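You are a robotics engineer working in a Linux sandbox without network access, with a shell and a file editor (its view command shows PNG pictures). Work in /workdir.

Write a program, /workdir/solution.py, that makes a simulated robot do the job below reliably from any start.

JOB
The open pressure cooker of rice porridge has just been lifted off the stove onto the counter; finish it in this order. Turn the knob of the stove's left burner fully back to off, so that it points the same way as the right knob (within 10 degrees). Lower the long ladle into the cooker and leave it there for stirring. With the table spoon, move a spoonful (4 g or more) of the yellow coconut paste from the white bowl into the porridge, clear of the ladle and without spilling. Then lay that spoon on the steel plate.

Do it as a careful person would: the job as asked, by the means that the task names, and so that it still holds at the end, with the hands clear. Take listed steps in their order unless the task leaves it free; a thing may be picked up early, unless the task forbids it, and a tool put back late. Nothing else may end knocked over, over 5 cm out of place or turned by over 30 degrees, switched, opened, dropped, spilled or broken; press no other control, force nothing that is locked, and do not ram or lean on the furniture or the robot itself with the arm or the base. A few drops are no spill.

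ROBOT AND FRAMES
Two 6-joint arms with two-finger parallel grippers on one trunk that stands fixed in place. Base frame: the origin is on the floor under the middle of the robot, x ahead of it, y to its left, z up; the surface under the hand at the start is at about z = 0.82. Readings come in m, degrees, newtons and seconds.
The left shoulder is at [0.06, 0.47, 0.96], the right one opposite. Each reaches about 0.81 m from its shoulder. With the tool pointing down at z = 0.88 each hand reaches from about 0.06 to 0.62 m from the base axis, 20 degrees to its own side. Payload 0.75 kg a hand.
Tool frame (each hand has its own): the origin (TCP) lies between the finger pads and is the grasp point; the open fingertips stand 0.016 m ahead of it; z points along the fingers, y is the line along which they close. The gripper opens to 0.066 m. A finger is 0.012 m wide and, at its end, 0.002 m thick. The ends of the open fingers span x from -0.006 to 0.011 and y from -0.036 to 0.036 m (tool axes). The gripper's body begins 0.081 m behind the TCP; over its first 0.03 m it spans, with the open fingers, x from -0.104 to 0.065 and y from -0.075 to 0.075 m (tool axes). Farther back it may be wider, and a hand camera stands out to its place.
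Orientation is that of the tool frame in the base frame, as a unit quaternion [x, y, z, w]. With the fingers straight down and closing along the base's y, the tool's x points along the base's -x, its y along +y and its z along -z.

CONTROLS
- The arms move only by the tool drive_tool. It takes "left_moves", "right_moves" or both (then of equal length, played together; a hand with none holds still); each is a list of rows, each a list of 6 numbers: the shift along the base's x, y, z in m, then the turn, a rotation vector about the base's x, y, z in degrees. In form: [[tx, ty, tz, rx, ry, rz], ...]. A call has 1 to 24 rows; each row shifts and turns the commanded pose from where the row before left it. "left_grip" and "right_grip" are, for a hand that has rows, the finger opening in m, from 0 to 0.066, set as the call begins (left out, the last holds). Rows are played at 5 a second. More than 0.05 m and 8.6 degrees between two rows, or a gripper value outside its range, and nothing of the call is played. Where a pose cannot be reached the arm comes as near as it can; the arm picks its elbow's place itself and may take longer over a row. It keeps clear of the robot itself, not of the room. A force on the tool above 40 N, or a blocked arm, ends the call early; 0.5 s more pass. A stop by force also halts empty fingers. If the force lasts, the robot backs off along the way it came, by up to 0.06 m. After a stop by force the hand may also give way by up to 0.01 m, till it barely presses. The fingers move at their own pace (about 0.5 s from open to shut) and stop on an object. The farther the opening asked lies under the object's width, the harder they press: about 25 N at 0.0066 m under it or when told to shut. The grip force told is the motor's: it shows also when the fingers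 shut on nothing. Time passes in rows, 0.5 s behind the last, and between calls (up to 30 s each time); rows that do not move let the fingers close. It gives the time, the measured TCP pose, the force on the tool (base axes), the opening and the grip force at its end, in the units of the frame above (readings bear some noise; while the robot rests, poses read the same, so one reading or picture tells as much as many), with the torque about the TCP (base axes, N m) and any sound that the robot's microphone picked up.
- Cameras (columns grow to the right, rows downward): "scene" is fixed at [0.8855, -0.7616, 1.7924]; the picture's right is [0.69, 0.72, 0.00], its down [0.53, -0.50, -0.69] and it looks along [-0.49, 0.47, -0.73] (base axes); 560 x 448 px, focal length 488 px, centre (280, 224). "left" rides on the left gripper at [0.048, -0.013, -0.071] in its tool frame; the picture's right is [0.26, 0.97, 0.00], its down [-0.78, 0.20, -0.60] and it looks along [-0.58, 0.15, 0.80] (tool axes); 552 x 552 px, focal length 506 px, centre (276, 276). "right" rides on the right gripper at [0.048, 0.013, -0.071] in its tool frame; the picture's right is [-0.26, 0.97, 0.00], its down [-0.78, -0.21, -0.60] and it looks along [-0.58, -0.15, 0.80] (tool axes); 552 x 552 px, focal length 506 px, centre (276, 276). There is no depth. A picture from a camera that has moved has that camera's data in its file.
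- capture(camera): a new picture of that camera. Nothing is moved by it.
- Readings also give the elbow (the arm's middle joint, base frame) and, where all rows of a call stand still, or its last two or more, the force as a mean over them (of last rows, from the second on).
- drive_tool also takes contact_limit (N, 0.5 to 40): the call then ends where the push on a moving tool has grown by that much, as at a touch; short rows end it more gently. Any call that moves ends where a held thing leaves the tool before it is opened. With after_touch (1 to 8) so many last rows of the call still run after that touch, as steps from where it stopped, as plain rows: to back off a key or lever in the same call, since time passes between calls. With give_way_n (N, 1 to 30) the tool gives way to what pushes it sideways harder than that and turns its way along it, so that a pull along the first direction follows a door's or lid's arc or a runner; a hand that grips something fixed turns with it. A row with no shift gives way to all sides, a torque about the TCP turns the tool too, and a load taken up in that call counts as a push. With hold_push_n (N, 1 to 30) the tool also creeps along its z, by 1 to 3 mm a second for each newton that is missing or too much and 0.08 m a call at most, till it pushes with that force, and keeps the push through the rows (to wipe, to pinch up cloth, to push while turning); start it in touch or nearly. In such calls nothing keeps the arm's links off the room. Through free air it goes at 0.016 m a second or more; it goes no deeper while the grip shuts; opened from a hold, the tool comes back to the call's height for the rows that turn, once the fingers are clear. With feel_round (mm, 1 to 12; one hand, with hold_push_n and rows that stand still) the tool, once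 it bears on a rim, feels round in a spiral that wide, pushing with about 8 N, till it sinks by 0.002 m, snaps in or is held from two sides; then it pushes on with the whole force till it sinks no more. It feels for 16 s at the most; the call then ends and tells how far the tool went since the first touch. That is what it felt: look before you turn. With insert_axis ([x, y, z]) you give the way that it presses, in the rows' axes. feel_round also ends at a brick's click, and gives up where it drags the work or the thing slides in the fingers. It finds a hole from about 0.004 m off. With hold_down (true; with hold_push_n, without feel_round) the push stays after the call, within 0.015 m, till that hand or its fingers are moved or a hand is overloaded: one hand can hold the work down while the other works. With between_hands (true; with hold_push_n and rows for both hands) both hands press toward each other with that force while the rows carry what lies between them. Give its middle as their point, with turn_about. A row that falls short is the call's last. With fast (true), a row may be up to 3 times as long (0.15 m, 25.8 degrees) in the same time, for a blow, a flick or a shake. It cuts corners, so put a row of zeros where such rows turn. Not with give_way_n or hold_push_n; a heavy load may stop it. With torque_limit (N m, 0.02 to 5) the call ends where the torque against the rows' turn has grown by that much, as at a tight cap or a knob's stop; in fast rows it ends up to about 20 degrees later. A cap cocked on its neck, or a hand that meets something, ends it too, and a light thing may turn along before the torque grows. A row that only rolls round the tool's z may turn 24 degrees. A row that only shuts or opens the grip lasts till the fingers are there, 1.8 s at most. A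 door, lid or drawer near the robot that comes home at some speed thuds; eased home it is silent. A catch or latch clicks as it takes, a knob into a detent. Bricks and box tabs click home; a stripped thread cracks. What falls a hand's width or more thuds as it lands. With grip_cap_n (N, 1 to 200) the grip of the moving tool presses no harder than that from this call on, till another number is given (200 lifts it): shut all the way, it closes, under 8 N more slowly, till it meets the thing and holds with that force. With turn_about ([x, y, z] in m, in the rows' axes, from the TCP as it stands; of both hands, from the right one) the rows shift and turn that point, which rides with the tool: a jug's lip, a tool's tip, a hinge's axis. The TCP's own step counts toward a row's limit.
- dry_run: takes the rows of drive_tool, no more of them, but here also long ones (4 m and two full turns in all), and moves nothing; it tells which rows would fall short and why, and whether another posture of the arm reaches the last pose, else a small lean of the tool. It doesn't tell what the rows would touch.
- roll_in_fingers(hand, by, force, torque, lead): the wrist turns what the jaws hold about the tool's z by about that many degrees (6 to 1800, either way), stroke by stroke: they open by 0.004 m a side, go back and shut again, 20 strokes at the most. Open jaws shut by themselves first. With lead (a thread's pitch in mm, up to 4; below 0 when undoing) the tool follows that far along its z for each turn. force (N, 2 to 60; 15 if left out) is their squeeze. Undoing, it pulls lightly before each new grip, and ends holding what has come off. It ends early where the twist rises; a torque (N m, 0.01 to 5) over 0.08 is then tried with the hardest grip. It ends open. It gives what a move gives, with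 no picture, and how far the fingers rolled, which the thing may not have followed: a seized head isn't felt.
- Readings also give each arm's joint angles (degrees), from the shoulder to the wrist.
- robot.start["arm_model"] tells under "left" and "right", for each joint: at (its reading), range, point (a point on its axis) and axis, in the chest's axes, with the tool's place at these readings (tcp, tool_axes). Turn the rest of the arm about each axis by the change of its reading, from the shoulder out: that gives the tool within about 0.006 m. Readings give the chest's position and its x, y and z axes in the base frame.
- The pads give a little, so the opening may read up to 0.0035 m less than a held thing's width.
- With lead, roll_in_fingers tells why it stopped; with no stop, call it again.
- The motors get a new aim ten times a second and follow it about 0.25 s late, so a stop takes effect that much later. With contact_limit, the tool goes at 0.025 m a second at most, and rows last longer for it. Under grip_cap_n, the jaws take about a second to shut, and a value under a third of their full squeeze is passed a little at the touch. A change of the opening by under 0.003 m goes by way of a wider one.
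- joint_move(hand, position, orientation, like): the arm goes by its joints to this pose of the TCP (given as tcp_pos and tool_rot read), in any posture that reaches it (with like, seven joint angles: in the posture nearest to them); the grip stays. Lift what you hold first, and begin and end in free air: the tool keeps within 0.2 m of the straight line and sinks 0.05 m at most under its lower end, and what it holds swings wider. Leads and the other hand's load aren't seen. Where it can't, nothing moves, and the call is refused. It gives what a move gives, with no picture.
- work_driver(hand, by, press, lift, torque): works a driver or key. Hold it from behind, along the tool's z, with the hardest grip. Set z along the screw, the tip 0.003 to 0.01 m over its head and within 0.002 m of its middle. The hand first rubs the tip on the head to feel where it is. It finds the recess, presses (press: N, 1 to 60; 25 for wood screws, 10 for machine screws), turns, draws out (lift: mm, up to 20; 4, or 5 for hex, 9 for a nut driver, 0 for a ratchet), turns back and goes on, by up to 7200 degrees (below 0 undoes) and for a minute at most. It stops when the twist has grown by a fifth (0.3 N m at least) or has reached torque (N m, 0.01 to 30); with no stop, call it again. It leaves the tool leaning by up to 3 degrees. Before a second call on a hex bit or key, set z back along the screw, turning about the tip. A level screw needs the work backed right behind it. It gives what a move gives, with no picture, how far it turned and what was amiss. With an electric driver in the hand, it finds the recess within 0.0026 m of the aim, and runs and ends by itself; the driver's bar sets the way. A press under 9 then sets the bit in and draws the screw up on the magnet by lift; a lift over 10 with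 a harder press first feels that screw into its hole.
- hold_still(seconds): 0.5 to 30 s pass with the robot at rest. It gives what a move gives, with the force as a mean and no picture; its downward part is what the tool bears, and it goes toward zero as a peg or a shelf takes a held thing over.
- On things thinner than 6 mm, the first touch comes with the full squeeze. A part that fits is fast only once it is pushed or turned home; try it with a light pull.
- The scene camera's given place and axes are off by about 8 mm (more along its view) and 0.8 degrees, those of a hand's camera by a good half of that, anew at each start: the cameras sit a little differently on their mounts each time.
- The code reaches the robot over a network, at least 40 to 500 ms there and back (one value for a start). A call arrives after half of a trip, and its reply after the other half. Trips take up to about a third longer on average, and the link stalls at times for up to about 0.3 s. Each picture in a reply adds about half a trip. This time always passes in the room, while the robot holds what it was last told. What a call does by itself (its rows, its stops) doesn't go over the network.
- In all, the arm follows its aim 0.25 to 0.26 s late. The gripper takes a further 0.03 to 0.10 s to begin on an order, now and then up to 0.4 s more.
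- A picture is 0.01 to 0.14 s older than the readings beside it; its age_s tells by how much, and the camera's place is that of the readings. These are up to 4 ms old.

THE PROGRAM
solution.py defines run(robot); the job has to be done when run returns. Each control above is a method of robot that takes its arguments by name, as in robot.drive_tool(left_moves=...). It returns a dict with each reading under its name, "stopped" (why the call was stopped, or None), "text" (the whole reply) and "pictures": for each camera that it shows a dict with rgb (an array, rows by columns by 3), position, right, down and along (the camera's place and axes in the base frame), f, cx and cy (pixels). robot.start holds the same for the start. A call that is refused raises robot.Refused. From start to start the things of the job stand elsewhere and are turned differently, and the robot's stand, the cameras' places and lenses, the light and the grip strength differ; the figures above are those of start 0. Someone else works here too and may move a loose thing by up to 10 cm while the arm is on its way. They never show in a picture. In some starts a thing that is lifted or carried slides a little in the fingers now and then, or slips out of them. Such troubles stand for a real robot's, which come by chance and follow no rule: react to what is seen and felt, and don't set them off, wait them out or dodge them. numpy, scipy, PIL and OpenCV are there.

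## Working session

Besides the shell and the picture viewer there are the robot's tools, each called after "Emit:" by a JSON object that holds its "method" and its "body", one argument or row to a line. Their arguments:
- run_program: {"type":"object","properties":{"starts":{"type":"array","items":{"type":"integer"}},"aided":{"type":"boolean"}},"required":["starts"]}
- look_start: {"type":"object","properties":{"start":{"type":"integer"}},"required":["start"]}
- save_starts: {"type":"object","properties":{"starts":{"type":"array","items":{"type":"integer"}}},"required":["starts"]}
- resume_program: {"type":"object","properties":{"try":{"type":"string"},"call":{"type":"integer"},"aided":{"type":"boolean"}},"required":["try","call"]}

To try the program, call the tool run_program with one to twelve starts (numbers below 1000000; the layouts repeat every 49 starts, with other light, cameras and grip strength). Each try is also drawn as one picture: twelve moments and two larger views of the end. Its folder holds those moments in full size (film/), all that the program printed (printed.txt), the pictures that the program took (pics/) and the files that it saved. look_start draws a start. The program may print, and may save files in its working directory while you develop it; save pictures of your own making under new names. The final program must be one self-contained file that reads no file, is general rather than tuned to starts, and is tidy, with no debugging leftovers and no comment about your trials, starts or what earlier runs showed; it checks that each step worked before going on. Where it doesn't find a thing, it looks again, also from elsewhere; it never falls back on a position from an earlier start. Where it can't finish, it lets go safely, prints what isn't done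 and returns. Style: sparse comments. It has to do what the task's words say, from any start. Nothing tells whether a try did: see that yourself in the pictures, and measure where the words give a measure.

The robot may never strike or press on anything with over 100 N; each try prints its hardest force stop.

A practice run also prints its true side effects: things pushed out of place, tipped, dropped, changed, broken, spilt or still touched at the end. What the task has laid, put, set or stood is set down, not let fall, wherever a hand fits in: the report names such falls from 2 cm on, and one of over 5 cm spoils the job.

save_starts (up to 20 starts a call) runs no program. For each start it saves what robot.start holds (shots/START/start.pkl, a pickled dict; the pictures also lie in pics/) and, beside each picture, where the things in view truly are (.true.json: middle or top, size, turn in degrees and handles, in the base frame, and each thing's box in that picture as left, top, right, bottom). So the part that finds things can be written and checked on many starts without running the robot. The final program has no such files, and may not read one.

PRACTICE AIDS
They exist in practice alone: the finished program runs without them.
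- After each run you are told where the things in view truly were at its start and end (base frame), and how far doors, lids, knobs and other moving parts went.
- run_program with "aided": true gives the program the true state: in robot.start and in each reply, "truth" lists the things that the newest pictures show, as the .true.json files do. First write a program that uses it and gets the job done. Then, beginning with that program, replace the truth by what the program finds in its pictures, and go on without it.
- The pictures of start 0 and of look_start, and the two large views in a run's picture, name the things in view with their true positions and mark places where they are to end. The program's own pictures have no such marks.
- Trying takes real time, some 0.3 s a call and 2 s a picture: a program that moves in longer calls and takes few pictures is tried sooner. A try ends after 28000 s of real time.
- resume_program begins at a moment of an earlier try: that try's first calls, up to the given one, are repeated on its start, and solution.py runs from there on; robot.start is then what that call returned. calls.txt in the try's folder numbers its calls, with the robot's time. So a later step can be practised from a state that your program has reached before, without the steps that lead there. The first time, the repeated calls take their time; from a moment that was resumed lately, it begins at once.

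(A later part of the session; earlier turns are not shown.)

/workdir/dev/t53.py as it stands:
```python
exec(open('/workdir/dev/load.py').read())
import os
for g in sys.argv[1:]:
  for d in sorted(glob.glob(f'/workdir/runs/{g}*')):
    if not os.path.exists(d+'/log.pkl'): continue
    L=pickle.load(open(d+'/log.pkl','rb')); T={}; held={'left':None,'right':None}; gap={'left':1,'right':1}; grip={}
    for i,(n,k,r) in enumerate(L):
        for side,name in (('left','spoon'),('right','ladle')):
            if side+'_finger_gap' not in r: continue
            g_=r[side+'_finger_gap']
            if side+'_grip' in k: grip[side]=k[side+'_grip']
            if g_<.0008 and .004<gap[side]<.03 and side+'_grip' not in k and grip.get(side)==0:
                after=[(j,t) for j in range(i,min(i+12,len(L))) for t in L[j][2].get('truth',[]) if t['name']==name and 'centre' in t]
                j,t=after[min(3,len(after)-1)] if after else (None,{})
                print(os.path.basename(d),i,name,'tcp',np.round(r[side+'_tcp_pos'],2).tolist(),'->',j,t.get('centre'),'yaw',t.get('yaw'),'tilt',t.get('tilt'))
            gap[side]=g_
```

```bash
cd /workdir; cat src/6_job.py src/7_pick.py
```

```text
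# ---------------------------------------------------------------- the job

HOME = {'left': Pose([0.3, 0.36, 1.1], pointing(-20, 85)), 'right': Pose([0.3, -0.42, 1.12], pointing(10, 85))}
LOOK_AT = {'left': [(0.29, 0.11), (0.3, -0.06), (0.3, 0.3), (0.43, 0.05), (0.43, 0.3)],
           'right': [(0.3, -0.39), (0.28, -0.16), (0.32, -0.58), (0.44, -0.42), (0.32, 0.02)]}
SPOONFUL = 4.5


def grasp(x, dip, lean=0):
    """Tool pose in a utensil's frame with the fingertips on the counter beside its handle."""
    R = rx(lean * DEG) @ pointing(0, dip)
    return Pose([x, 0, 0] - R @ [0.01 if dip < 90 else -0.005, 0, 0.016], R)


def standing(tool, level, gap=0.028):
    """The tool pose raised or lowered so that its lower fingertip is at this level."""
    tips = tool @ [(x, y * (gap / 2 + 0.002), 0.016) for x in (0.01, -0.005) for y in (-1, 1)]
    return tool + UP * (level - tips[:, 2].min())


def resting(name, pose):
    """A sighted pose as a utensil can lie: level, or the spoon rolled onto one side of its bowl."""
    return lying(pose.p, pose.heading, 0, 15 * np.sign(pose.roll) * (name == 'spoon' and abs(pose.roll) > 7))


class Job:
    def __init__(self, robot):
        self.robot = robot
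        self.left, self.right = Arm(robot, 'left'), Arm(robot, 'right')
        pictures = robot.start['pictures']
        self.left.survey(self.left.look(pictures['left']), 'bowl', 'plate', 'knob')
        self.right.survey(self.right.look(pictures['right']), 'cooker')
        self.overseen, self.lay_at, self.lost_at = {}, {'left': [], 'right': []}, np.zeros(3)
        self.in_cooker, self.ladle_heading, self.ladle_lay, self.added = np.zeros((0, 4)), 50, 'ladle', 0
        for name in ('cooker', 'bowl'):
            self.oversee(name, pictures['scene'])

    def other(self, arm):
        return self.right if arm is self.left else self.left

    def oversee(self, name, picture=None):
        """Follow a vessel with the scene camera, which tells a move better than a place. Gives whether it is in sight."""
        view = View(picture or self.robot.capture(camera='scene')['pictures']['scene'])
        arms, before = (self.left, self.right), self.overseen.get(name)
        for arm in arms:
            arm.hide_from(view)
        near = next((arm.places[name] for arm in arms if name in arm.places), None) if before is None else before
        pose = find_rim(view, name, spread([30, 30, 12], 2), near)
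        if pose is None:
            return False
        place = self.overseen[name] = view.on_plane(view.project(pose.p), UP * HEIGHT[name])
        for arm in arms:
            if name not in arm.places:
                arm.assume(name, place, 0.03)
            elif before is not None and norm(place - before) > 0.012 and norm(arm.places[name] - before) < norm(arm.places[name] - place) + 0.01:
                arm.assume(name, arm.places[name] + place - before, 0.006)
        if name == 'cooker' and (before is None or norm(place - before) > 0.012):
            self.left.handle = self.right.handle = handle_heading(view, pose.p, self.left.handle)
        return True

    def use(self, arm):
        other = self.other(arm)
        for name, place in other.places.items():
            newer = other.seen_at.get(name, 0) > arm.seen_at.get(name, 0)
            if name not in arm.places or newer and norm(place - arm.places[name]) > 0.04:
                arm.assume(name, place, 0.03)
        arm.mind(other, self.in_cooker + np.r_[arm.places.get('cooker', np.zeros(3)), 0])
        return arm

    def park(self, arm):
        if norm(arm.tool.p - HOME[arm.side].p) > 0.03:
            self.use(arm).travel(HOME[arm.side], grip=None if arm.held else OPEN)

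    # ---- the knob

    def knob_posture(self):
        """Heading, dip and roll of the fingers that keep the hand off the bowl and the stove, and the elbow bent."""
        arm, postures = self.left, []
        for short in (0, 0.008, 0.016, 0.03):
            knob = arm.places['knob'] + short * np.array([-0.6, 0.6, 0.5])
            for heading, dip, roll in itertools.product(range(-52, -19, 4), range(14, 42, 3), (-45, -20, 0)):
                R = pointing(heading, dip, roll)
                q, other = (arm.solve(Pose(knob + np.array(point) * MM - R @ TIP, R))
                            for point in ((-21, -16, -7), (-17, 22, 2)))
                if q is not None and abs(q[3]) < 105 * DEG and q[4] > 8 * DEG:
                    _, _, elbow, forearm, wrist, _ = q / DEG
                    clear = min(arm.clearance(q, 0, False), arm.clearance(other, 0, False)) / MM
                    merit = (2 * min(clear - 5, 1.3 * (elbow - 39), 4) + 0.15 * min(wrist, 20) + 0.1 * min(elbow, 55)
                             + 0.12 * dip - 0.12 * abs(roll + 18) - 0.25 * abs(heading + 24) - 0.05 * max(abs(forearm), 30))
                    postures.append((merit, q, (heading, dip, roll)))
            if postures:
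                return max(postures, key=lambda entry: entry[0])[1:]
        raise Trouble('the knob is out of reach')

    def dial_view(self, heading, dip, roll, back=0.0):
        """A pose to read the dial from, with the wrist as nearly as in the strokes as there is room for."""
        views = []
        for steeper, farther in itertools.product((0, 3, -3, 7, -7, 13, 22), back + np.array([0, 0.02, 0.04, 0.07, 0.11])):
            R = pointing(heading, max(dip + 5, 35) + steeper, roll)
            views.append((-0.5 * abs(steeper) - 120 * farther,
                          [Pose(self.left.places['knob'] - R @ [-0.004 - 0.3 * farther, 0.01, 0.084 + farther], R)]))
        return self.planned(self.left.best_way(views), 'knob')[0]

    def planned(self, plan, what):
        if plan[1] is None:
            raise Trouble(f'the {what} is out of reach')
        return plan[1]

    def find_knob(self):
        arm = self.use(self.left)
        for back, side in ((85, 0), (140, 0.1), (170, -0.1), (140, 0.25), (200, 0)):
            R = pointing(-30, min(40 + 0.22 * back, 70))
            tips = arm.places.get('knob', [0.66, side, HEIGHT['knob']]) + np.array([-54 - back, 20 + 0.5 * back, 38 + 0.6 * back]) * MM
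            if arm.clearance(arm.solve(Pose(tips - R @ TIP, R))) > 0.02:
                arm.travel(Pose(tips - R @ TIP, R))
                if 'knob' in arm.survey(arm.look(), 'bowl', 'knob'):
                    arm.assume('knob', arm.places['knob'], 0.012)
                    return
                arm.places.pop('knob', None)
        raise Trouble('the knob is not to be seen')

    def stroke_knob(self, dial, posture, heading, deeper):
        """Shut fingers press the fin's right end down, then its left end over to upright. Gives the reason for a stop.

        The push to the right keeps its distance from the shoulder: the arm gives way sideways, but hardly lengthways."""
        arm, y = self.left, -12 + 8 * np.tan(max(heading, -48) * DEG)
        z = np.clip(24 - 0.48 * dial.angle, 0, 15)
        down = [(-29, y + 2, 26), (-20, y, 16), (-19, y, 4), (-20, y, -8), (-21, y, -14), (-22, y + 1, -14),
                (-25, y + 1, 12), (-31, y + 5, 31), (-32, 16, 32), (-31, 35, 26)]
        across = [(-28, 33, z + 10), (-22, 24, z), (-19, 17, z), (-19, 12, 5 + 0.7 * z), (-21, 7, 11 + 0.3 * z),
                  (-23, 2, 15), (-26, -4, 16), (-27, -5, 16), (-36, 3, 20), (-44, 14, 36)]
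        path = [arm.with_tips_at(posture, dial.p + np.add(point, [deeper, 0, 0]) * MM)
                for point in (down if dial.angle > 55 else [(-35, 35, 30)]) + across]
        stop = arm.play(arm.sweep(arm.joints, path[0]) + path[1:], grip=0)
        for _ in range(3):
            if norm(arm.tool @ TIP - dial.p) < 0.045:
                arm.move(arm.tool + [-0.018, 0.008, 0.018])
        return stop

    def turn_knob_off(self):
        arm, deeper, before, stop = self.left, 0, 360, None
        self.find_knob()
        posture, angles = self.knob_posture()
        arm.travel(self.dial_view(*angles))
        for attempt in range(12):
            dial = arm.survey(arm.look(), 'knob').get('knob')
            if dial is None or dial.angle is None:
                arm.travel(self.dial_view(angles[0] + (8, 16, 0)[attempt % 3], angles[1] + 6, 0, 0.015 + 0.008 * attempt))
                continue
            if abs(dial.angle) < 6:
                arm.move(arm.tool + [-0.04, 0.025, 0.045])
                return
            viewed = posture
            if attempt < 2:
                posture, angles = self.knob_posture()
            if abs(posture[3] - viewed[3]) < 25 * DEG:
                deeper = np.clip(deeper + (-2 if stop else 2.5 * (dial.angle > before - 12)), -4, 6)
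                before, stop = dial.angle, self.stroke_knob(dial, posture, angles[0], deeper)
            arm.play(arm.sweep(arm.joints, arm.solve(self.dial_view(*angles))), grip=OPEN)
        raise Trouble('the knob does not come to OFF')

    # ---- finding things

    def sight(self, arm, view, name, near=None):
        doubt = arm.sighting_doubt(view.pose @ [0, 0, 0.25]) + np.diag(spread(0, 0, 6) ** 2)
        for vessel in {'bowl', 'cooker'} & set(arm.places):
            view.hide_hull(arm.places[vessel] + ring(RIM_RADIUS[vessel] + 0.005), 0)
        if near:
            # From close by and behind, the place along the handle hardly shows.
            doubt[:3], doubt[:, :3] = 0, 0
            doubt[:3, :3] = near.R @ np.diag([1.0, 8, 5]) ** 2 @ near.R.T * MM ** 2
            shifts = np.array(list(itertools.product([0], (0, -4, 4, -8, 8), (0, -4, 4)))) * MM
            return best_fit(view, name, [near @ Pose(shift) for shift in shifts], doubt, whole=False)
        return best_fit(view, name, search(view, SHAPES[name], COUNTER, range(0, 360, 3), 5, least=0.6), doubt)

    def find_utensil(self, arm, name):
        """How a utensil lies (a ladle that has fallen may be upturned) and where."""
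        names = UPRIGHT if name in UPRIGHT and arm.in_hand else [name]
        along = -90 if arm is self.left else 90
        for heading, spot in itertools.product((along, along / 3), self.lay_at[arm.side] + LOOK_AT[arm.side]):
            for again in (False, True):
                view = arm.watch(np.r_[spot, COUNTER], 0.33 if name == 'spoon' else 0.4, 68, heading)
                if view:
                    arm.survey(view, 'cooker', 'bowl', 'plate')
                pose = view and soundest(self.sight(arm, view, name) for name in names)
                if not pose:
                    break
                if again or len(names) == 1 or pose.share > 0.85:
                    return pose.name, resting(name, pose)
                spot = pose.p[:2]
        raise Trouble(f'the {name} is not to be seen')

    def find_vessel(self, arm, name, distance=0.33):
        """Look at a vessel where it was last seen, then round about. Gives the view."""
        self.use(arm)
        spots = [(arm.places[name][:2], distance + back) for back in (0, 0.1)] if name in arm.places else []
        spots += [((0.42, y), 0.42) for y in sorted(np.arange(-0.3, 0.7, 0.2), key=lambda y: abs(y - SHOULDER[arm.side][1] / 2))]
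        for spot, distance in spots:
            view = arm.watch(np.r_[spot, HEIGHT[name]], distance, 50)
            if view and arm.survey(view, name):
                return view
        raise Trouble(f'the {name} is not to be seen')

    def approach(self, arm, name, plan):
        """Bring the utensil to where a plan for a vessel begins, following the vessel if it has been moved."""
        for _ in range(5):
            before, way = arm.places[name], plan(self.use(arm).in_hand)[1]
            if way is None or arm.route(way[0]) is None:
                self.park(self.other(arm))
            self.use(arm).travel(self.planned(plan(arm.in_hand), name)[0])
            overseen = self.oversee(name)
            if not arm.survey(arm.look(), name) and not overseen:
                self.find_vessel(self.other(arm), name, 0.38)
            if norm(self.use(arm).places[name] - before) < 0.015:
                return self.planned(plan(arm.in_hand), name)
        raise Trouble(f'the {name} does not stay in its place')

    # ---- taking and putting down

    def best_grasp(self, arm, thing, options):
        """Of the options (liking, grasp), the best at this place: tool poses from the grasp outward."""
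        tools = [(liking, standing(thing @ hold, thing.p[2])) for liking, hold in options]
        return arm.best_way([(liking, [tool + out * back for back in (0, 0.025, 0.048, 0.09)])
                             for liking, tool in tools for out in (UP, -tool.R[:, 2])], gap=0.045)[1]

    def take(self, arm, name, thing, way):
        """Close in with a look at each stage, pinch the handle and lift. Gives where it lies if that has changed."""
        way = [thing.inverse @ tool for tool in way]
        x = (way[0] @ TIP)[0]
        half, height = (np.interp(x, PROFILE[name][:, 0], column) for column in PROFILE[name].T[1:])
        pinched, slack = np.array([x, 0, height]), 0.018
        for near in (False, True):
            if near:
                arm.travel(thing @ way[3], grip=OPEN)
                arm.move(thing @ way[1], step=0.02)
            # The dome of an upturned ladle keeps its outline only from above.
            if name == 'upturned ladle' and near:
                slack = 0.036
                break
            view = arm.look() if near else arm.watch(thing @ [NECK[name] - 0.03, 0, 0],
                                                     *((0.28, 72) if name == 'upturned ladle' else (0.21, 50)),
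                                                     bearing(thing.R @ way[0].R[:, 1]) - 90)
            seen = view and self.sight(arm, view, name, near and thing)
            if not seen:
                # If it is found from above at the same place once more, only glare hides it from here.
                if view and norm(thing.p - self.lost_at) > 0.015:
                    self.lost_at = thing.p
                    arm.move(arm.tool + UP * 0.05 * near)
                    return None
                slack += 0.006
                continue
            rests = lying(seen.p, seen.heading, 0, thing.roll) if near else resting(name, seen)
            if norm(seen.p - thing.p) > 0.025 or norm(rests.to(thing)[3:]) > 10 * DEG:
                arm.move(arm.tool + UP * 0.05 * near)
                return None if near else rests
            thing = Pose(seen @ pinched, rests.R) @ Pose(-pinched)
        goal = thing @ way[0]
        arm.move(goal + UP * 0.011, step=0.012, grip=2 * half + slack)
        arm.settle(goal + UP * 0.011)
        arm.touch(goal)
        arm.set_grip(0)
        lies = arm.tool.inverse @ (thing + UP * (arm.tool.p - standing(goal, thing.p[2], 2 * half).p)[2])
        if -0.0016 < arm.gap - 2 * half < 0.003:
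            arm.held = name
            arm.in_hand = arm.as_taken = lies + [0, -(lies @ pinched)[1], 0]
        else:
            arm.set_grip(2 * half + 0.022)
        arm.move(arm.tool + UP * 0.01, thing @ way[2], step=0.015)
        return None

    def grasps(self, name):
        return self.spoon_grasps() if name == 'spoon' else self.ladle_grasps(name)

    def pick_up(self, arm, name):
        thing = None
        for _ in range(9):
            if thing is None:
                name, thing = self.find_utensil(self.use(arm), name)
            self.lay_at[arm.side] = [thing.p[:2]]
            way = self.best_grasp(arm, thing, self.grasps(name))
            thing = self.take(arm, name, thing, way) if way else self.shift(arm, name, thing)
            if arm.held:
                return
        raise Trouble(f'the {name} cannot be picked up')

    def free_places(self, arm, name):
        """Places on the counter where a utensil lies clear of everything, those first where it is easy to take."""
        side, edge = np.sign(SHOULDER[arm.side][1]), self.left.places['knob'][0] - 0.455
        ys = (0.1, 0.04, 0.16, -0.02) if name == 'spoon' else (0.42, 0.5, 0.34)
        for heading, y, x in itertools.product((-95, -50, -140, 0, 45, 180), ys, (0.075, 0.05, 0.11)):
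            pose = lying((edge + x, side * y, COUNTER), heading * side)
            points = balls(name, pose)[:, :3]
            if room_left(points, arm.places, arm.handle).min() > 0.03 and points[:, 0].min() > edge + 0.01:
                yield pose

    def shift(self, arm, name, thing):
        """Take a utensil with either hand and lay it where it can be taken for use. Gives where it lies then, if known."""
        middle, uses = -0.02 if name == 'spoon' else 0.01, self.grasps(name)
        holds = [(-0.1 * abs(dip - 75) - 150 * abs(x) - 3 * bool(flip) - 0.4 * abs(lean),
                  lying((middle + x, 0, 0), flip) @ grasp(0, dip, lean))
                 for x, dip, flip, lean in itertools.product((0, 0.015, -0.02, -0.04), (80, 68, 95, 52), (0, 180), (0, 22, -22))
                 if x >= 0 or not lean]
        for mover in (arm, self.other(arm)):
            self.park(self.other(mover))
            usable = [hold for hold in holds if self.best_grasp(self.use(mover), thing, [hold])]
            for place in self.free_places(arm, name) if usable else ():
                way = self.best_grasp(mover, thing, [(liking + mover.rate([place @ hold + UP * z for z in (0, 0.07)]), hold)
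                                                     for liking, hold in usable])
                if way and self.best_grasp(arm, place, uses):
                    seen = self.take(mover, name, thing, way)
                    if mover.held:
                        self.put_down(mover, place)
                        seen, self.lay_at[arm.side] = place, [place.p[:2]]
                    self.park(self.other(arm))
                    self.use(arm)
                    return seen
        raise Trouble(f'the {name} lies where no hand can get at it')

    def put_down(self, arm, place):
        goal = place @ arm.in_hand.inverse
        arm.travel(goal + UP * 0.06)
        arm.move(goal + UP * 0.012, step=0.015)
        arm.lower(goal)
        self.release(arm)

    def release(self, arm):
        arm.held = None
        arm.set_grip(arm.gap + 0.022)
        arm.move(arm.tool + UP * 0.02, arm.tool + UP * 0.045 - arm.tool.R[:, 2] * 0.025, step=0.015)

    def withdraw(self):
        """Lay down whatever is still held, and take both hands clear."""
        for arm in (self.left, self.right):
            for place in self.free_places(arm, arm.held) if arm.held else ():
                way = [place @ arm.in_hand.inverse + UP * up for up in (0, 0.06)]
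                if self.use(arm).rate(way, but='counter') > -np.inf and arm.route(way[1]):
                    self.put_down(arm, place)
                    break
            self.park(arm)

    def persist(self, step):
        """Carry a step out, beginning it anew with empty hands when it goes wrong."""
        for attempt in range(4):
            try:
                if attempt:
                    self.withdraw()
                return step()
            except Trouble as why:
                if attempt == 3:
                    raise
                print(f'Trying again: {why}.')
```

```bash
cd /workdir; cat src/8_steps.py src/9_run.py; cat dev/mk.sh; cat dev/p1.py; ls dev
```

```text
    # ---- the ladle

    def leaning(self, cooker, heading, out=0.045, height=0.857, pitch=49):
        """The ladle with its cup on the cooker's floor by the wall and its handle on the rim, or on its way there."""
        return lying(np.r_[cooker[:2], height] + toward(heading) * out, heading, pitch) @ Pose(-CUP)

    def ladle_way(self, in_hand):
        arm, ways = self.right, []
        for heading in (50, 40, 60, 30, 70, 20, -130, -140, -120, -150, -110):
            way = [self.leaning(arm.places['cooker'], heading, *stage) @ in_hand.inverse
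                   for stage in ((0, 1.03, 15), (0.022, 0.955, 33), (0.04, 0.885, 49), ())]
            ways.append((-0.15 * abs(heading % 180 - 48) - 2 * (heading < 0), way))
        return arm.best_way(ways, but='cooker')

    def ladle_grasps(self, name):
        options = []
        for x, dip, lean in itertools.product((12, -4, 28), (48, 54, 60, 68, 76), (0, -10, 10, -18, 18)):
            hold = grasp(x * MM, dip, lean)
            merit = self.ladle_way(hold.inverse @ UPRIGHT[name])[0]
            options.append((merit - 0.15 * abs(x - 16) - 0.1 * abs(dip - 52) - 0.5 * abs(lean), hold))
        return options

    def ladle_leans(self):
        """Look for the ladle's handle standing out of the cooker, and note where it is."""
        self.park(self.right)
        for arm in (self.left, self.right):
            view = self.find_vessel(arm, 'cooker', 0.38)
            cooker = arm.places['cooker']
            view.hide_hull(np.vstack([cooker + ring(0.085) - UP * 0.085, cooker + ring(0.085) - UP * 0.14]), 0)
            doubt = np.diag(spread([8, 8, 4], 3) ** 2)
            guesses = [self.leaning(cooker, self.ladle_heading + swing) for swing in range(-45, 46, 3)]
            ladle = soundest(best_fit(view, name, [guess @ UPRIGHT[name].inverse for guess in guesses], doubt, whole=False)
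                             for name in {'ladle', self.ladle_lay})
            if ladle:
                self.ladle_heading = ladle.heading
                self.in_cooker = balls(ladle.name, ladle - cooker) + [0, 0, 0, 0.015]
                return True
        return False

    def put_ladle(self):
        arm = self.right
        if arm.in_hand and self.ladle_leans():
            return
        self.park(self.left)
        self.oversee('cooker')
        self.find_vessel(arm, 'cooker')
        self.pick_up(arm, 'ladle')
        self.ladle_lay = arm.held
        way = self.approach(arm, 'cooker', lambda in_hand: self.ladle_way(in_hand @ UPRIGHT[arm.held]))
        self.ladle_heading = (way[3] @ arm.in_hand).heading
        if arm.move(*way[1:3], step=0.018) or norm(arm.tool.p - way[2].p) > 0.014:
            arm.move(*way[1::-1], step=0.018)
            raise Trouble('the ladle does not go into the cooker')
        arm.lower(way[3])
        self.release(arm)
        if not self.ladle_leans():
            raise Trouble('the ladle is not seen in the cooker')
        self.park(arm)

    # ---- the spoon

    def spoon_at(self, in_hand, point, heading, pitch=0, roll=0):
        """Tool pose that has the middle of the spoon's bowl at a point."""
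        return lying(point, heading, pitch, roll) @ Pose(-SCOOP) @ in_hand.inverse

    def scooping_way(self, in_hand, deeper=0, aside=0):
        """From above the bowl, two strokes through the paste and out again with the spoon level."""
        arm, ways = self.left, []
        stroke = [(-24, 1, 44), (-24, -24 - deeper, 44), (-14, -26 - deeper, 41), (0, -28 - deeper, 37), (11, -28 - deeper, 35)]
        steps = [(-10, 71, 20), (-20, 26, 40), *stroke, (9, -4, 29), *stroke, (11, -20, 29), (11, -9, 20), (9, 9, 10), (5, 40, 4)]
        for swing in (0, -15, 15, -30, 30, -45, 45, -60):
            heading = bearing(arm.places['bowl'] - SHOULDER['left']) + swing
            bowl = lying(arm.places['bowl'], heading)
            ways.append((-0.05 * abs(swing + 5), [self.spoon_at(in_hand, bowl @ np.multiply([ahead, aside, up], MM), heading, pitch)
                                                  for ahead, up, pitch in steps]))
        return arm.best_way(ways, but='bowl')

    def tipping_way(self, in_hand):
        """Roll the spoon over with its load above the porridge, to one side of the ladle."""
        arm, ways = self.left, []
        spot = arm.places['cooker'] + toward(self.ladle_heading % 180 + (100 if self.ladle_heading > 0 else 80)) * 0.05
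        for swing, pitch, side, short in itertools.product((0, -12, 12, -24), (10, 0, -10), (1, -1), (0, 0.02, 0.04)):
            heading = bearing(spot - SHOULDER['left']) + swing
            way = [self.spoon_at(in_hand, spot + UP * 0.038 - toward(heading) * (0.01 + short * max(1 - roll / 50, 0)),
                                 heading, pitch, side * roll) for roll in (0, 25, 50, 80, 115)]
            ways.append((-0.1 * abs(swing) - 0.15 * abs(pitch - 5) - 150 * short,
                         [way[0] + UP * 0.03 - way[0].R[:, 2] * 0.05] + way))
        return arm.best_way(ways)

    def laying_way(self, in_hand):
        arm, ways = self.left, []
        for heading in range(-110, 111, 20):
            spoon = lying(np.r_[arm.places['plate'][:2], COUNTER + 0.007] - toward(heading) * 0.005, heading, 4)
            ways.append((-0.03 * abs(heading + 60), [spoon @ in_hand.inverse + UP * up for up in (0.12, 0.06, 0)]))
        return arm.best_way(ways, but='plate')

    def spoon_grasps(self):
        options = []
        for x, dip in itertools.product((-19, -23), (48, 52, 56, 61, 66)):
            hold = grasp(x * MM, dip)
            merit = self.scooping_way(hold.inverse)[0] + self.tipping_way(hold.inverse)[0]
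            options.append((merit - 0.4 * abs(x + 19) - 0.3 * abs(dip - 48), hold))
        return options

    def scoop(self):
        """Take paste onto the spoon, going deeper till the other hand's camera sees enough. Gives the grams."""
        arm = self.left
        for deeper, aside in ((2.5, 0), (5, 8), (7, -8)):
            way = self.approach(arm, 'bowl', lambda in_hand: self.scooping_way(in_hand, deeper, aside))
            arm.move(*way[1:3], step=0.015)
            arm.settle(way[2])
            arm.move(*way[3:], step=0.008)
            arm.move(way[-1] + UP * 0.035, step=0.02)
            arm.look()
            spoon = arm.tool @ arm.in_hand - arm.places['bowl']
            watcher, grams = self.use(self.right), 0
            for distance in (0.28, 0.36):
                view = watcher.watch(watcher.places['bowl'] + spoon @ SCOOP * 0.6, distance, 50)
                if view and watcher.survey(view, 'bowl'):
                    grams = lump_grams(view, spoon + watcher.places['bowl'], watcher.places['bowl'])
                    break
            if grams > SPOONFUL:
                break
        return grams

    def tip(self):
        """Empty the spoon into the porridge. Gives whether paste shows there."""
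        arm = self.left
        self.find_vessel(self.right, 'cooker', 0.38)
        for rest in (4, 12):
            way = self.approach(arm, 'cooker', self.tipping_way)
            arm.move(*way[1:], step=0.02, rest=rest)
            arm.move(*way[::-1])
            view = self.find_vessel(self.right, 'cooker', 0.38)
            view.hide_hull(arm.tool @ arm.in_hand @ (SCOOP + ring(0.04)), 5)
            if flecks(view, self.right.places['cooker'] - UP * 0.09, 0.07) > 20:
                return True
        return False

    def add_paste(self):
        arm = self.left
        for name in ('plate', 'bowl'):
            self.find_vessel(arm, name, 0.3)
            self.oversee(name)
        self.pick_up(arm, 'spoon')
        for _ in range(3):
            grams = self.scoop()
            self.added += grams * self.tip()
            if self.added > SPOONFUL:
                return
        raise Trouble('too little paste has reached the porridge')

    def spoon_on_plate(self):
        view = self.find_vessel(self.left, 'plate', 0.36)
        return flecks(view, self.left.places['plate'] - UP * 0.005, 0.1) > 40

    def lay_spoon(self):
        arm = self.use(self.left)
        if not arm.held:
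            if self.spoon_on_plate():
                return
            self.pick_up(arm, 'spoon')
        self.put_down(arm, self.approach(arm, 'plate', self.laying_way)[-1] @ arm.in_hand)
        if not self.spoon_on_plate():
            raise Trouble('the spoon is not seen on the plate')


def run(robot):
    job = Job(robot)
    steps = {'turn the left burner off': job.turn_knob_off, 'put the ladle in the cooker': job.put_ladle,
             'add the paste to the porridge': job.add_paste, 'lay the spoon on the plate': job.lay_spoon}
    try:
        for name, step in list(steps.items()):
            job.persist(step)
            del steps[name]
    except (Trouble, robot.Refused) as why:
        print(f'Stopped: {why}. Not done: {"; ".join(steps)}.')
    try:
        job.withdraw()
    except (Trouble, robot.Refused) as why:
        print(f'The hands are not clear: {why}.')
#!/bin/sh
cd /workdir; cat src/[0-8]*.py dev/dbg.py dev/$1.py > solution.py; python3 -m py_compile solution.py
import re
def sub(f,a,b):
    p='/workdir/src/'+f; s=open(p).read(); assert s.count(a)==1,(f,a,s.count(a)); open(p,'w').write(s.replace(a,b))
def between(f,a,b,new):
    p='/workdir/src/'+f; s=open(p).read(); i=s.index(a); j=s.index(b,i+1) if b else len(s); open(p,'w').write(s[:i]+new+s[j:])
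a.txt
a1.py
a2.py
a3.py
a4.py
a5.py
a6.py
a7.py
b.txt
b1.py
b2.py
b3.py
b4.py
dbg.py
dials.pkl
e1.py
e2.py
e3.py
e4.py
e5.py
e6.py
e7.py
e8.py
e9.py
held.pkl
kin.py
ladle.pkl
lay.py
load.py
lumps.pkl
lumps2.pkl
m0.png
m1.png
mk.sh
mock.py
mont.py
p1.py
poses.pkl
res.py
s_ladle.pkl
s_spoon.pkl
spoon.pkl
src_039
src_046
src_047
src_055
src_056
src_059
t1.py
t10.py
t11.py
t12.py
t13.py
t14.py
t15.py
t16.py
t17.py
t18.py
t19.py
t2.py
t20.py
t21.py
t22.py
t23.py
t24.py
t25.py
t26.py
t27.py
t28.py
t29.py
t3.py
t30.py
t31.py
t32.py
t33.py
t34.py
t35.py
t36.py
t37.py
t38.py
t4.py
t40.py
t41.py
t42.py
t43.py
t44.py
t45.py
t46.py
t47.py
t48.py
t49.py
t5.py
t50.py
t51.py
t52.py
t53.py
t54.py
t55.py
t56.py
t57.py
t58.py
t59.py
t6.py
t60.py
t61.py
t7.py
t8.py
t9.py
tab.py
vis0.py
wedge.py
x1.py
x10.py
x11.py
x2.py
x3.py
x4.py
x5.py
x6.py
x7.py
x8.py
x9.py
xarm.py
xlib.py
```

```bash
cd /workdir; cp -r src dev/src_060; ls runs | tail -12; ls runs/060_start0; cat runs/060_start0/printed.txt | head -80; python3 dev/t53.py 060; awk 'length>120{print FILENAME": "FNR": "length}' src/*.py
```

```text
059_start17
059_start20
059_start7
059_start8
059_start9
060_start0
060_start1
060_start12
060_start17
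060_start2
060_start3
060_start4
calls.txt
film
film.png
log.pkl
pics
printed.txt
solution.py
 hold ladle #28 [  0  11   1   0 229]
 hold ladle #32 [-11  10   3   1 229]
 leans True #38 35 vs 46.0 36
Trying again: the spoon has slipped from the fingers.
 !! #74 ['stopped in row 5 (left hand): the held thing left the tool']
Trying again: the spoon has slipped from the fingers.
 g 6.9 #104
 tip r 59 off ladle 43 z 37
 fl 237 #114
 fl 420 #124
[12, 38, 114, 124]
060_start0 55 spoon tcp [0.28, 0.04, 0.89] -> 58 [0.277, 0.018, 0.829] yaw -72.0 tilt 4
060_start0 74 spoon tcp [0.42, 0.1, 0.99] -> 77 [0.312, 0.046, 0.829] yaw -78.0 tilt 14
060_start3 56 spoon tcp [0.27, 0.07, 0.89] -> 59 [0.263, 0.077, 0.829] yaw 106.0 tilt 4
060_start3 78 spoon tcp [0.36, 0.1, 0.98] -> 81 [0.306, 0.012, 0.829] yaw 86.0 tilt 14
src/2_see.py: 43: 121
src/2_see.py: 54: 123
src/2_see.py: 184: 123
src/2_see.py: 312: 128
src/2_see.py: 316: 125
src/2_see.py: 342: 122
src/3_knob.py: 20: 121
src/3_knob.py: 24: 121
src/5_arm.py: 36: 133
src/6_job.py: 42: 122
src/6_job.py: 55: 145
src/6_job.py: 89: 124
src/6_job.py: 98: 123
src/6_job.py: 113: 135
src/6_job.py: 125: 121
src/6_job.py: 148: 122
src/7_pick.py: 37: 129
src/7_pick.py: 137: 123
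src/7_pick.py: 141: 128
src/7_pick.py: 147: 124
src/8_steps.py: 33: 123
src/8_steps.py: 70: 128
src/8_steps.py: 71: 130
src/8_steps.py: 75: 132
```

```bash
cd /workdir; cat runs/060_start3/printed.txt | head -80; cat dev/dbg.py dev/x6.py; cat dev/t53.py
```

```text
 hold ladle #28 [  1  -9  -4   7 241]
 hold ladle #32 [  4  -8  -5  -1 246]
 leans True #37 37 vs 48.0 37
 hold spoon #55 [ -1  -3 -16  23  90]
 !! #56 ['stopped in row 2 (left hand): the held thing left the tool']
Trying again: the spoon has slipped from the fingers.
 hold spoon #77 [ 4 -3  1  4 73]
 !! #78 ['stopped in row 12 (left hand): the held thing left the too']
Trying again: the spoon has slipped from the fingers.
 hold spoon #100 [-5  2 -6  0 80]
 hold spoon #121 [-3  5  2 -2 78]
 g 9.2 #124
 tip r 60 off ladle 59 z 37
 fl 381 #134
 unseen plate #136
 hold spoon #138 [-12   3  -4   9  71]
 fl 530 #144
[12, 37, 134, 144]

# ======== development wrapper
import pickle, time
np.set_printoptions(precision=1, suppress=True, linewidth=200)
MISS = [0]; LOG = []; WAS = {}; TRUE = {}; NOW = [0.0]
class Spy:
    def __init__(s, robot): s._r = robot; s.start = robot.start; s.Refused = robot.Refused; s.note('start', {}, robot.start)
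    def note(s, name, k, r):
        LOG.append((name, k, {a: b for a, b in r.items() if a != 'text'}))
        NOW[0] = r.get('t', NOW[0])
        for t in r.get('truth', []):
            if 'centre' in t:
                n = t['name']; TRUE[n] = t
                if n in ('pressure cooker', 'steel plate', 'white bowl of coconut paste'):
                    if n in WAS and norm(np.subtract(t['centre'], WAS[n])) > 0.006: print(f' MOVED {n} #{len(LOG)-1}', np.subtract(t['centre'], WAS.pop(n)) * 1e3)
                    WAS.setdefault(n, t['centre'])
                elif n in ('spoon', 'ladle') and JOB:
                    if not (JOB[0].left if n == 'spoon' else JOB[0].right).in_hand:
                        if n in WAS and norm(np.subtract(t['centre'], WAS[n])) > 0.006: print(f' MOVED {n} #{len(LOG)-1}', (np.subtract(t['centre'], WAS.pop(n)) * 1e3).round())
                        WAS.setdefault(n, t['centre'])
        extra = [l[:90] for l in r['text'].split('\n') if l and l != 'heard: click' and 'changed by as much' not in l and ('out of reach' in l or not l.startswith(('left', 'right', 't:', 'chest', 'stops so', 'picture', 'scene')))]
        if extra and name not in ('start', 'capture') and (TRUE.get('left burner knob', {}).get('now', 0) > 6 and len(LOG) > 20 or len(LOG) > 14): print(f' !! #{len(LOG)-1}', [e.replace('the force on the tool passed its limit ', '')[:58] for e in extra])
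    def __getattr__(s, name):
        f = getattr(s._r, name)
        def call(**k):
            r = f(**k); s.note(name, k, r)
            if JOB: LOG[-1][2]['snap'] = snapshot()
            return r
        return call
def true_place(name):
    key = {'bowl': 'white bowl of coconut paste', 'plate': 'steel plate', 'cooker': 'pressure cooker', 'knob': 'left burner knob'}.get(name, name)
    if key not in TRUE: return np.full(3, np.nan)
    t = TRUE[key]; c = np.array(t['centre'])
    if name == 'cooker': c = c + rz(t['yaw'] * DEG) @ [0.008, 0.057, 0]
    if name == 'knob': c[0] += 0.009
    if name in HEIGHT: c[2] = HEIGHT[name]
    return c
VERBOSE = set()
_survey = Arm.survey
def survey(self, view, *names):
    f = _survey(self, view, *names)
    if 'see' in VERBOSE:
        print(f' see {self.side[0]} t={NOW[0]} #{len(LOG)-1}', ' '.join(f"{n}:{(p.p-true_place(n))*1e3}s{p.support:.2f}" + (f" ang {p.angle and round(p.angle,1)}/{TRUE.get('left burner knob',{}).get('now')}" if n == 'knob' else '') for n, p in f.items()), 'missing', [n for n in names if n not in f], self.state[:7] / DEG)
    return f
Arm.survey = survey
_play = Arm.play
def play(self, path, *a, **k):
    r = _play(self, path, *a, **k)
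    if len(path): LOG[-1][2]['wanted'] = (self.side, path[-1] - self.error(path[-1]), self.sliding.copy())
    if 'move' in VERBOSE and len(path):
        print(f" go {self.side[0]} t={NOW[0]} #{len(LOG)-1} n={len(path)} err {(self.tool @ TIP - forward(self.side, path[-1]) @ TIP)*1e3} F {norm(self.reply[self.side+'_force']):.0f} q3 {self.reading[2]/DEG:.0f}", f"knob {TRUE.get('left burner knob',{}).get('now')}" if 'knob' in VERBOSE else '')
    return r
Arm.play = play
MIDDLE = {'spoon': np.array([0, 0, 0.009]), 'ladle': np.array([0, 0, 0.005])}
DRIFT = {}
_play2 = Arm.play
def play2(self, path, *a, **k):
    try: return _play2(self, path, *a, **k)
    finally:
        n = self.held
        if n and any(t['name'] == n for t in LOG[-1][2].get('truth', [])):
            e = self.tool @ self.in_hand; t = TRUE[n]
            d = np.r_[(e.inverse @ t['centre'] - MIDDLE[n]) * 1e3, t['tilt'] - np.degrees(np.arccos((e.R @ ry(-10 * DEG * (n == 'ladle')))[2, 2])), self.gap * 1e4]
            LOG[-1][2]['in_hand'] = (self.in_hand.p, self.in_hand.R); LOG[-1][2]['state'] = self.state.copy()
            if n == 'spoon' and t['tilt'] > 90:
                c = true_place('cooker'); p = np.array(t['centre']) + e.R @ (SCOOP - MIDDLE[n]) - c; h = TRUE['ladle']['yaw'] + 180
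                print(f" tip r {norm(p[:2])*1e3:.0f} off ladle {abs(np.cross(toward(h), p + c - TRUE['ladle']['centre'])[2])*1e3:.0f} z {p[2]*1e3:.0f}")
            elif (n not in DRIFT and (np.abs(d[:4]) / [8, 8, 6, 5]).max() > 1) or n in DRIFT and (np.abs(d - DRIFT[n]) / [9, 99, 8, 7, 6]).max() > 1:
                print(f' hold {n} #{len(LOG)-1}', d.round().astype(int)); DRIFT[n] = d
            DRIFT.setdefault(n, d)
Arm.play = play2
def rel(name, pose):
    t = TRUE[name.split()[-1]]; h = t['yaw'] + (180 if name != 'spoon' else 0)
    return f"{(pose.p - np.r_[t['centre'][:2], COUNTER]) * 1e3} {(pose.heading - h + 180) % 360 - 180:.1f}"
_sight = Job.sight
def sight(self, arm, view, name, near=None):
    p = _sight(self, arm, view, name, near)
    MISS[0] += not p
    if 'sight' in VERBOSE or not p and MISS[0] < 5 and name != 'upturned ladle' or p and name == 'upturned ladle': print(f' {name} #{len(LOG)-1}', p and f"{rel(name, p)} s{p.support:.2f}/{soundness(name, p):.2f}")
    return p
Job.sight = sight
import copy, base64, zlib
JOB = []
_init = Job.__init__
def init(self, robot): _init(self, robot); JOB[:] = [self]
Job.__init__ = init
def plain(o):
    if isinstance(o, Pose): return ('Pose', o.p.copy(), o.R.copy())
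    if isinstance(o, dict): return {k: plain(v) for k, v in o.items()}
    return copy.deepcopy(o)
def unplain(o):
    if isinstance(o, tuple) and len(o) == 3 and isinstance(o[0], str): return Pose(o[1], o[2])
    if isinstance(o, dict): return {k: unplain(v) for k, v in o.items()}
    return o
def snapshot():
    j = JOB[0]; skip = ('robot', 'reply', 'left', 'right', 'empty')
    return {k: plain({a: b for a, b in vars(o).items() if a not in skip}) for k, o in (('job', j), ('left', j.left), ('right', j.right))}
def restore(robot):
    S = unplain(pickle.loads(zlib.decompress(base64.b64decode(SNAP))))
    job = Job.__new__(Job); vars(job).update(S['job']); job.robot = robot
    for side in ('left', 'right'):
        a = Arm.__new__(Arm); vars(a).update(S[side]); a.robot = robot; a.read(robot.start); setattr(job, side, a)
        if 'command' not in S[side]: a.command = a.holding()
    JOB[:] = [job]; return job
_lump, _flecks, _leans = lump_grams, flecks, Job.ladle_leans
def lump_grams(*a): g = _lump(*a); print(f' g {g:.1f} #{len(LOG)-1}'); return g
def flecks(*a): g = _flecks(*a); print(f' fl {g} #{len(LOG)-1}'); return g
def leans(self):
    r = _leans(self); t = TRUE['ladle']
    if not r or abs((self.ladle_heading - t['yaw']) % 360 - 180) > 6 or 'right' in LOG[-1][2].get('pictures', {}): print(f' leans {r} #{len(LOG)-1} {self.ladle_heading:.0f} vs', t['yaw'] + 180, t['tilt'])
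    return r
Job.ladle_leans = leans
def wrap(body):
    def run(robot):
        try: body(Spy(robot))
        finally: pickle.dump(LOG, open('log.pkl', 'wb'))
    return run
_oversee = Job.oversee
def oversee(self, name, picture=None):
    before = self.overseen.get(name); r = _oversee(self, name, picture)
    if not r: print(f' unseen {name} #{len(LOG)-1}')
    elif before is not None and norm(self.overseen[name] - before) > 0.008: print(f' oversee {name} #{len(LOG)-1}', (self.overseen[name] - before) * 1e3)
    return r
Job.oversee = oversee
def body(robot):
    job = Job(robot); marks = []
    try:
        for step in (job.turn_knob_off, job.put_ladle, job.add_paste, job.lay_spoon):
            job.persist(step); marks.append(len(LOG) - 1)
    except Trouble as e:
        import traceback
        print('TROUBLE', e, len(LOG) - 1, [f.name for f in traceback.extract_tb(e.__traceback__)][2:])
    job.withdraw()
    print(marks)
run = wrap(body)
exec(open('/workdir/dev/load.py').read())
import os
for g in sys.argv[1:]:
  for d in sorted(glob.glob(f'/workdir/runs/{g}*')):
    if not os.path.exists(d+'/log.pkl'): continue
    L=pickle.load(open(d+'/log.pkl','rb')); T={}; held={'left':None,'right':None}; gap={'left':1,'right':1}; grip={}
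    for i,(n,k,r) in enumerate(L):
        for side,name in (('left','spoon'),('right','ladle')):
            if side+'_finger_gap' not in r: continue
            g_=r[side+'_finger_gap']
            if side+'_grip' in k: grip[side]=k[side+'_grip']
            if g_<.0008 and .004<gap[side]<.03 and side+'_grip' not in k and grip.get(side)==0:
                after=[(j,t) for j in range(i,min(i+12,len(L))) for t in L[j][2].get('truth',[]) if t['name']==name and 'centre' in t]
                j,t=after[min(3,len(after)-1)] if after else (None,{})
                print(os.path.basename(d),i,name,'tcp',np.round(r[side+'_tcp_pos'],2).tolist(),'->',j,t.get('centre'),'yaw',t.get('yaw'),'tilt',t.get('tilt'))
            gap[side]=g_
```

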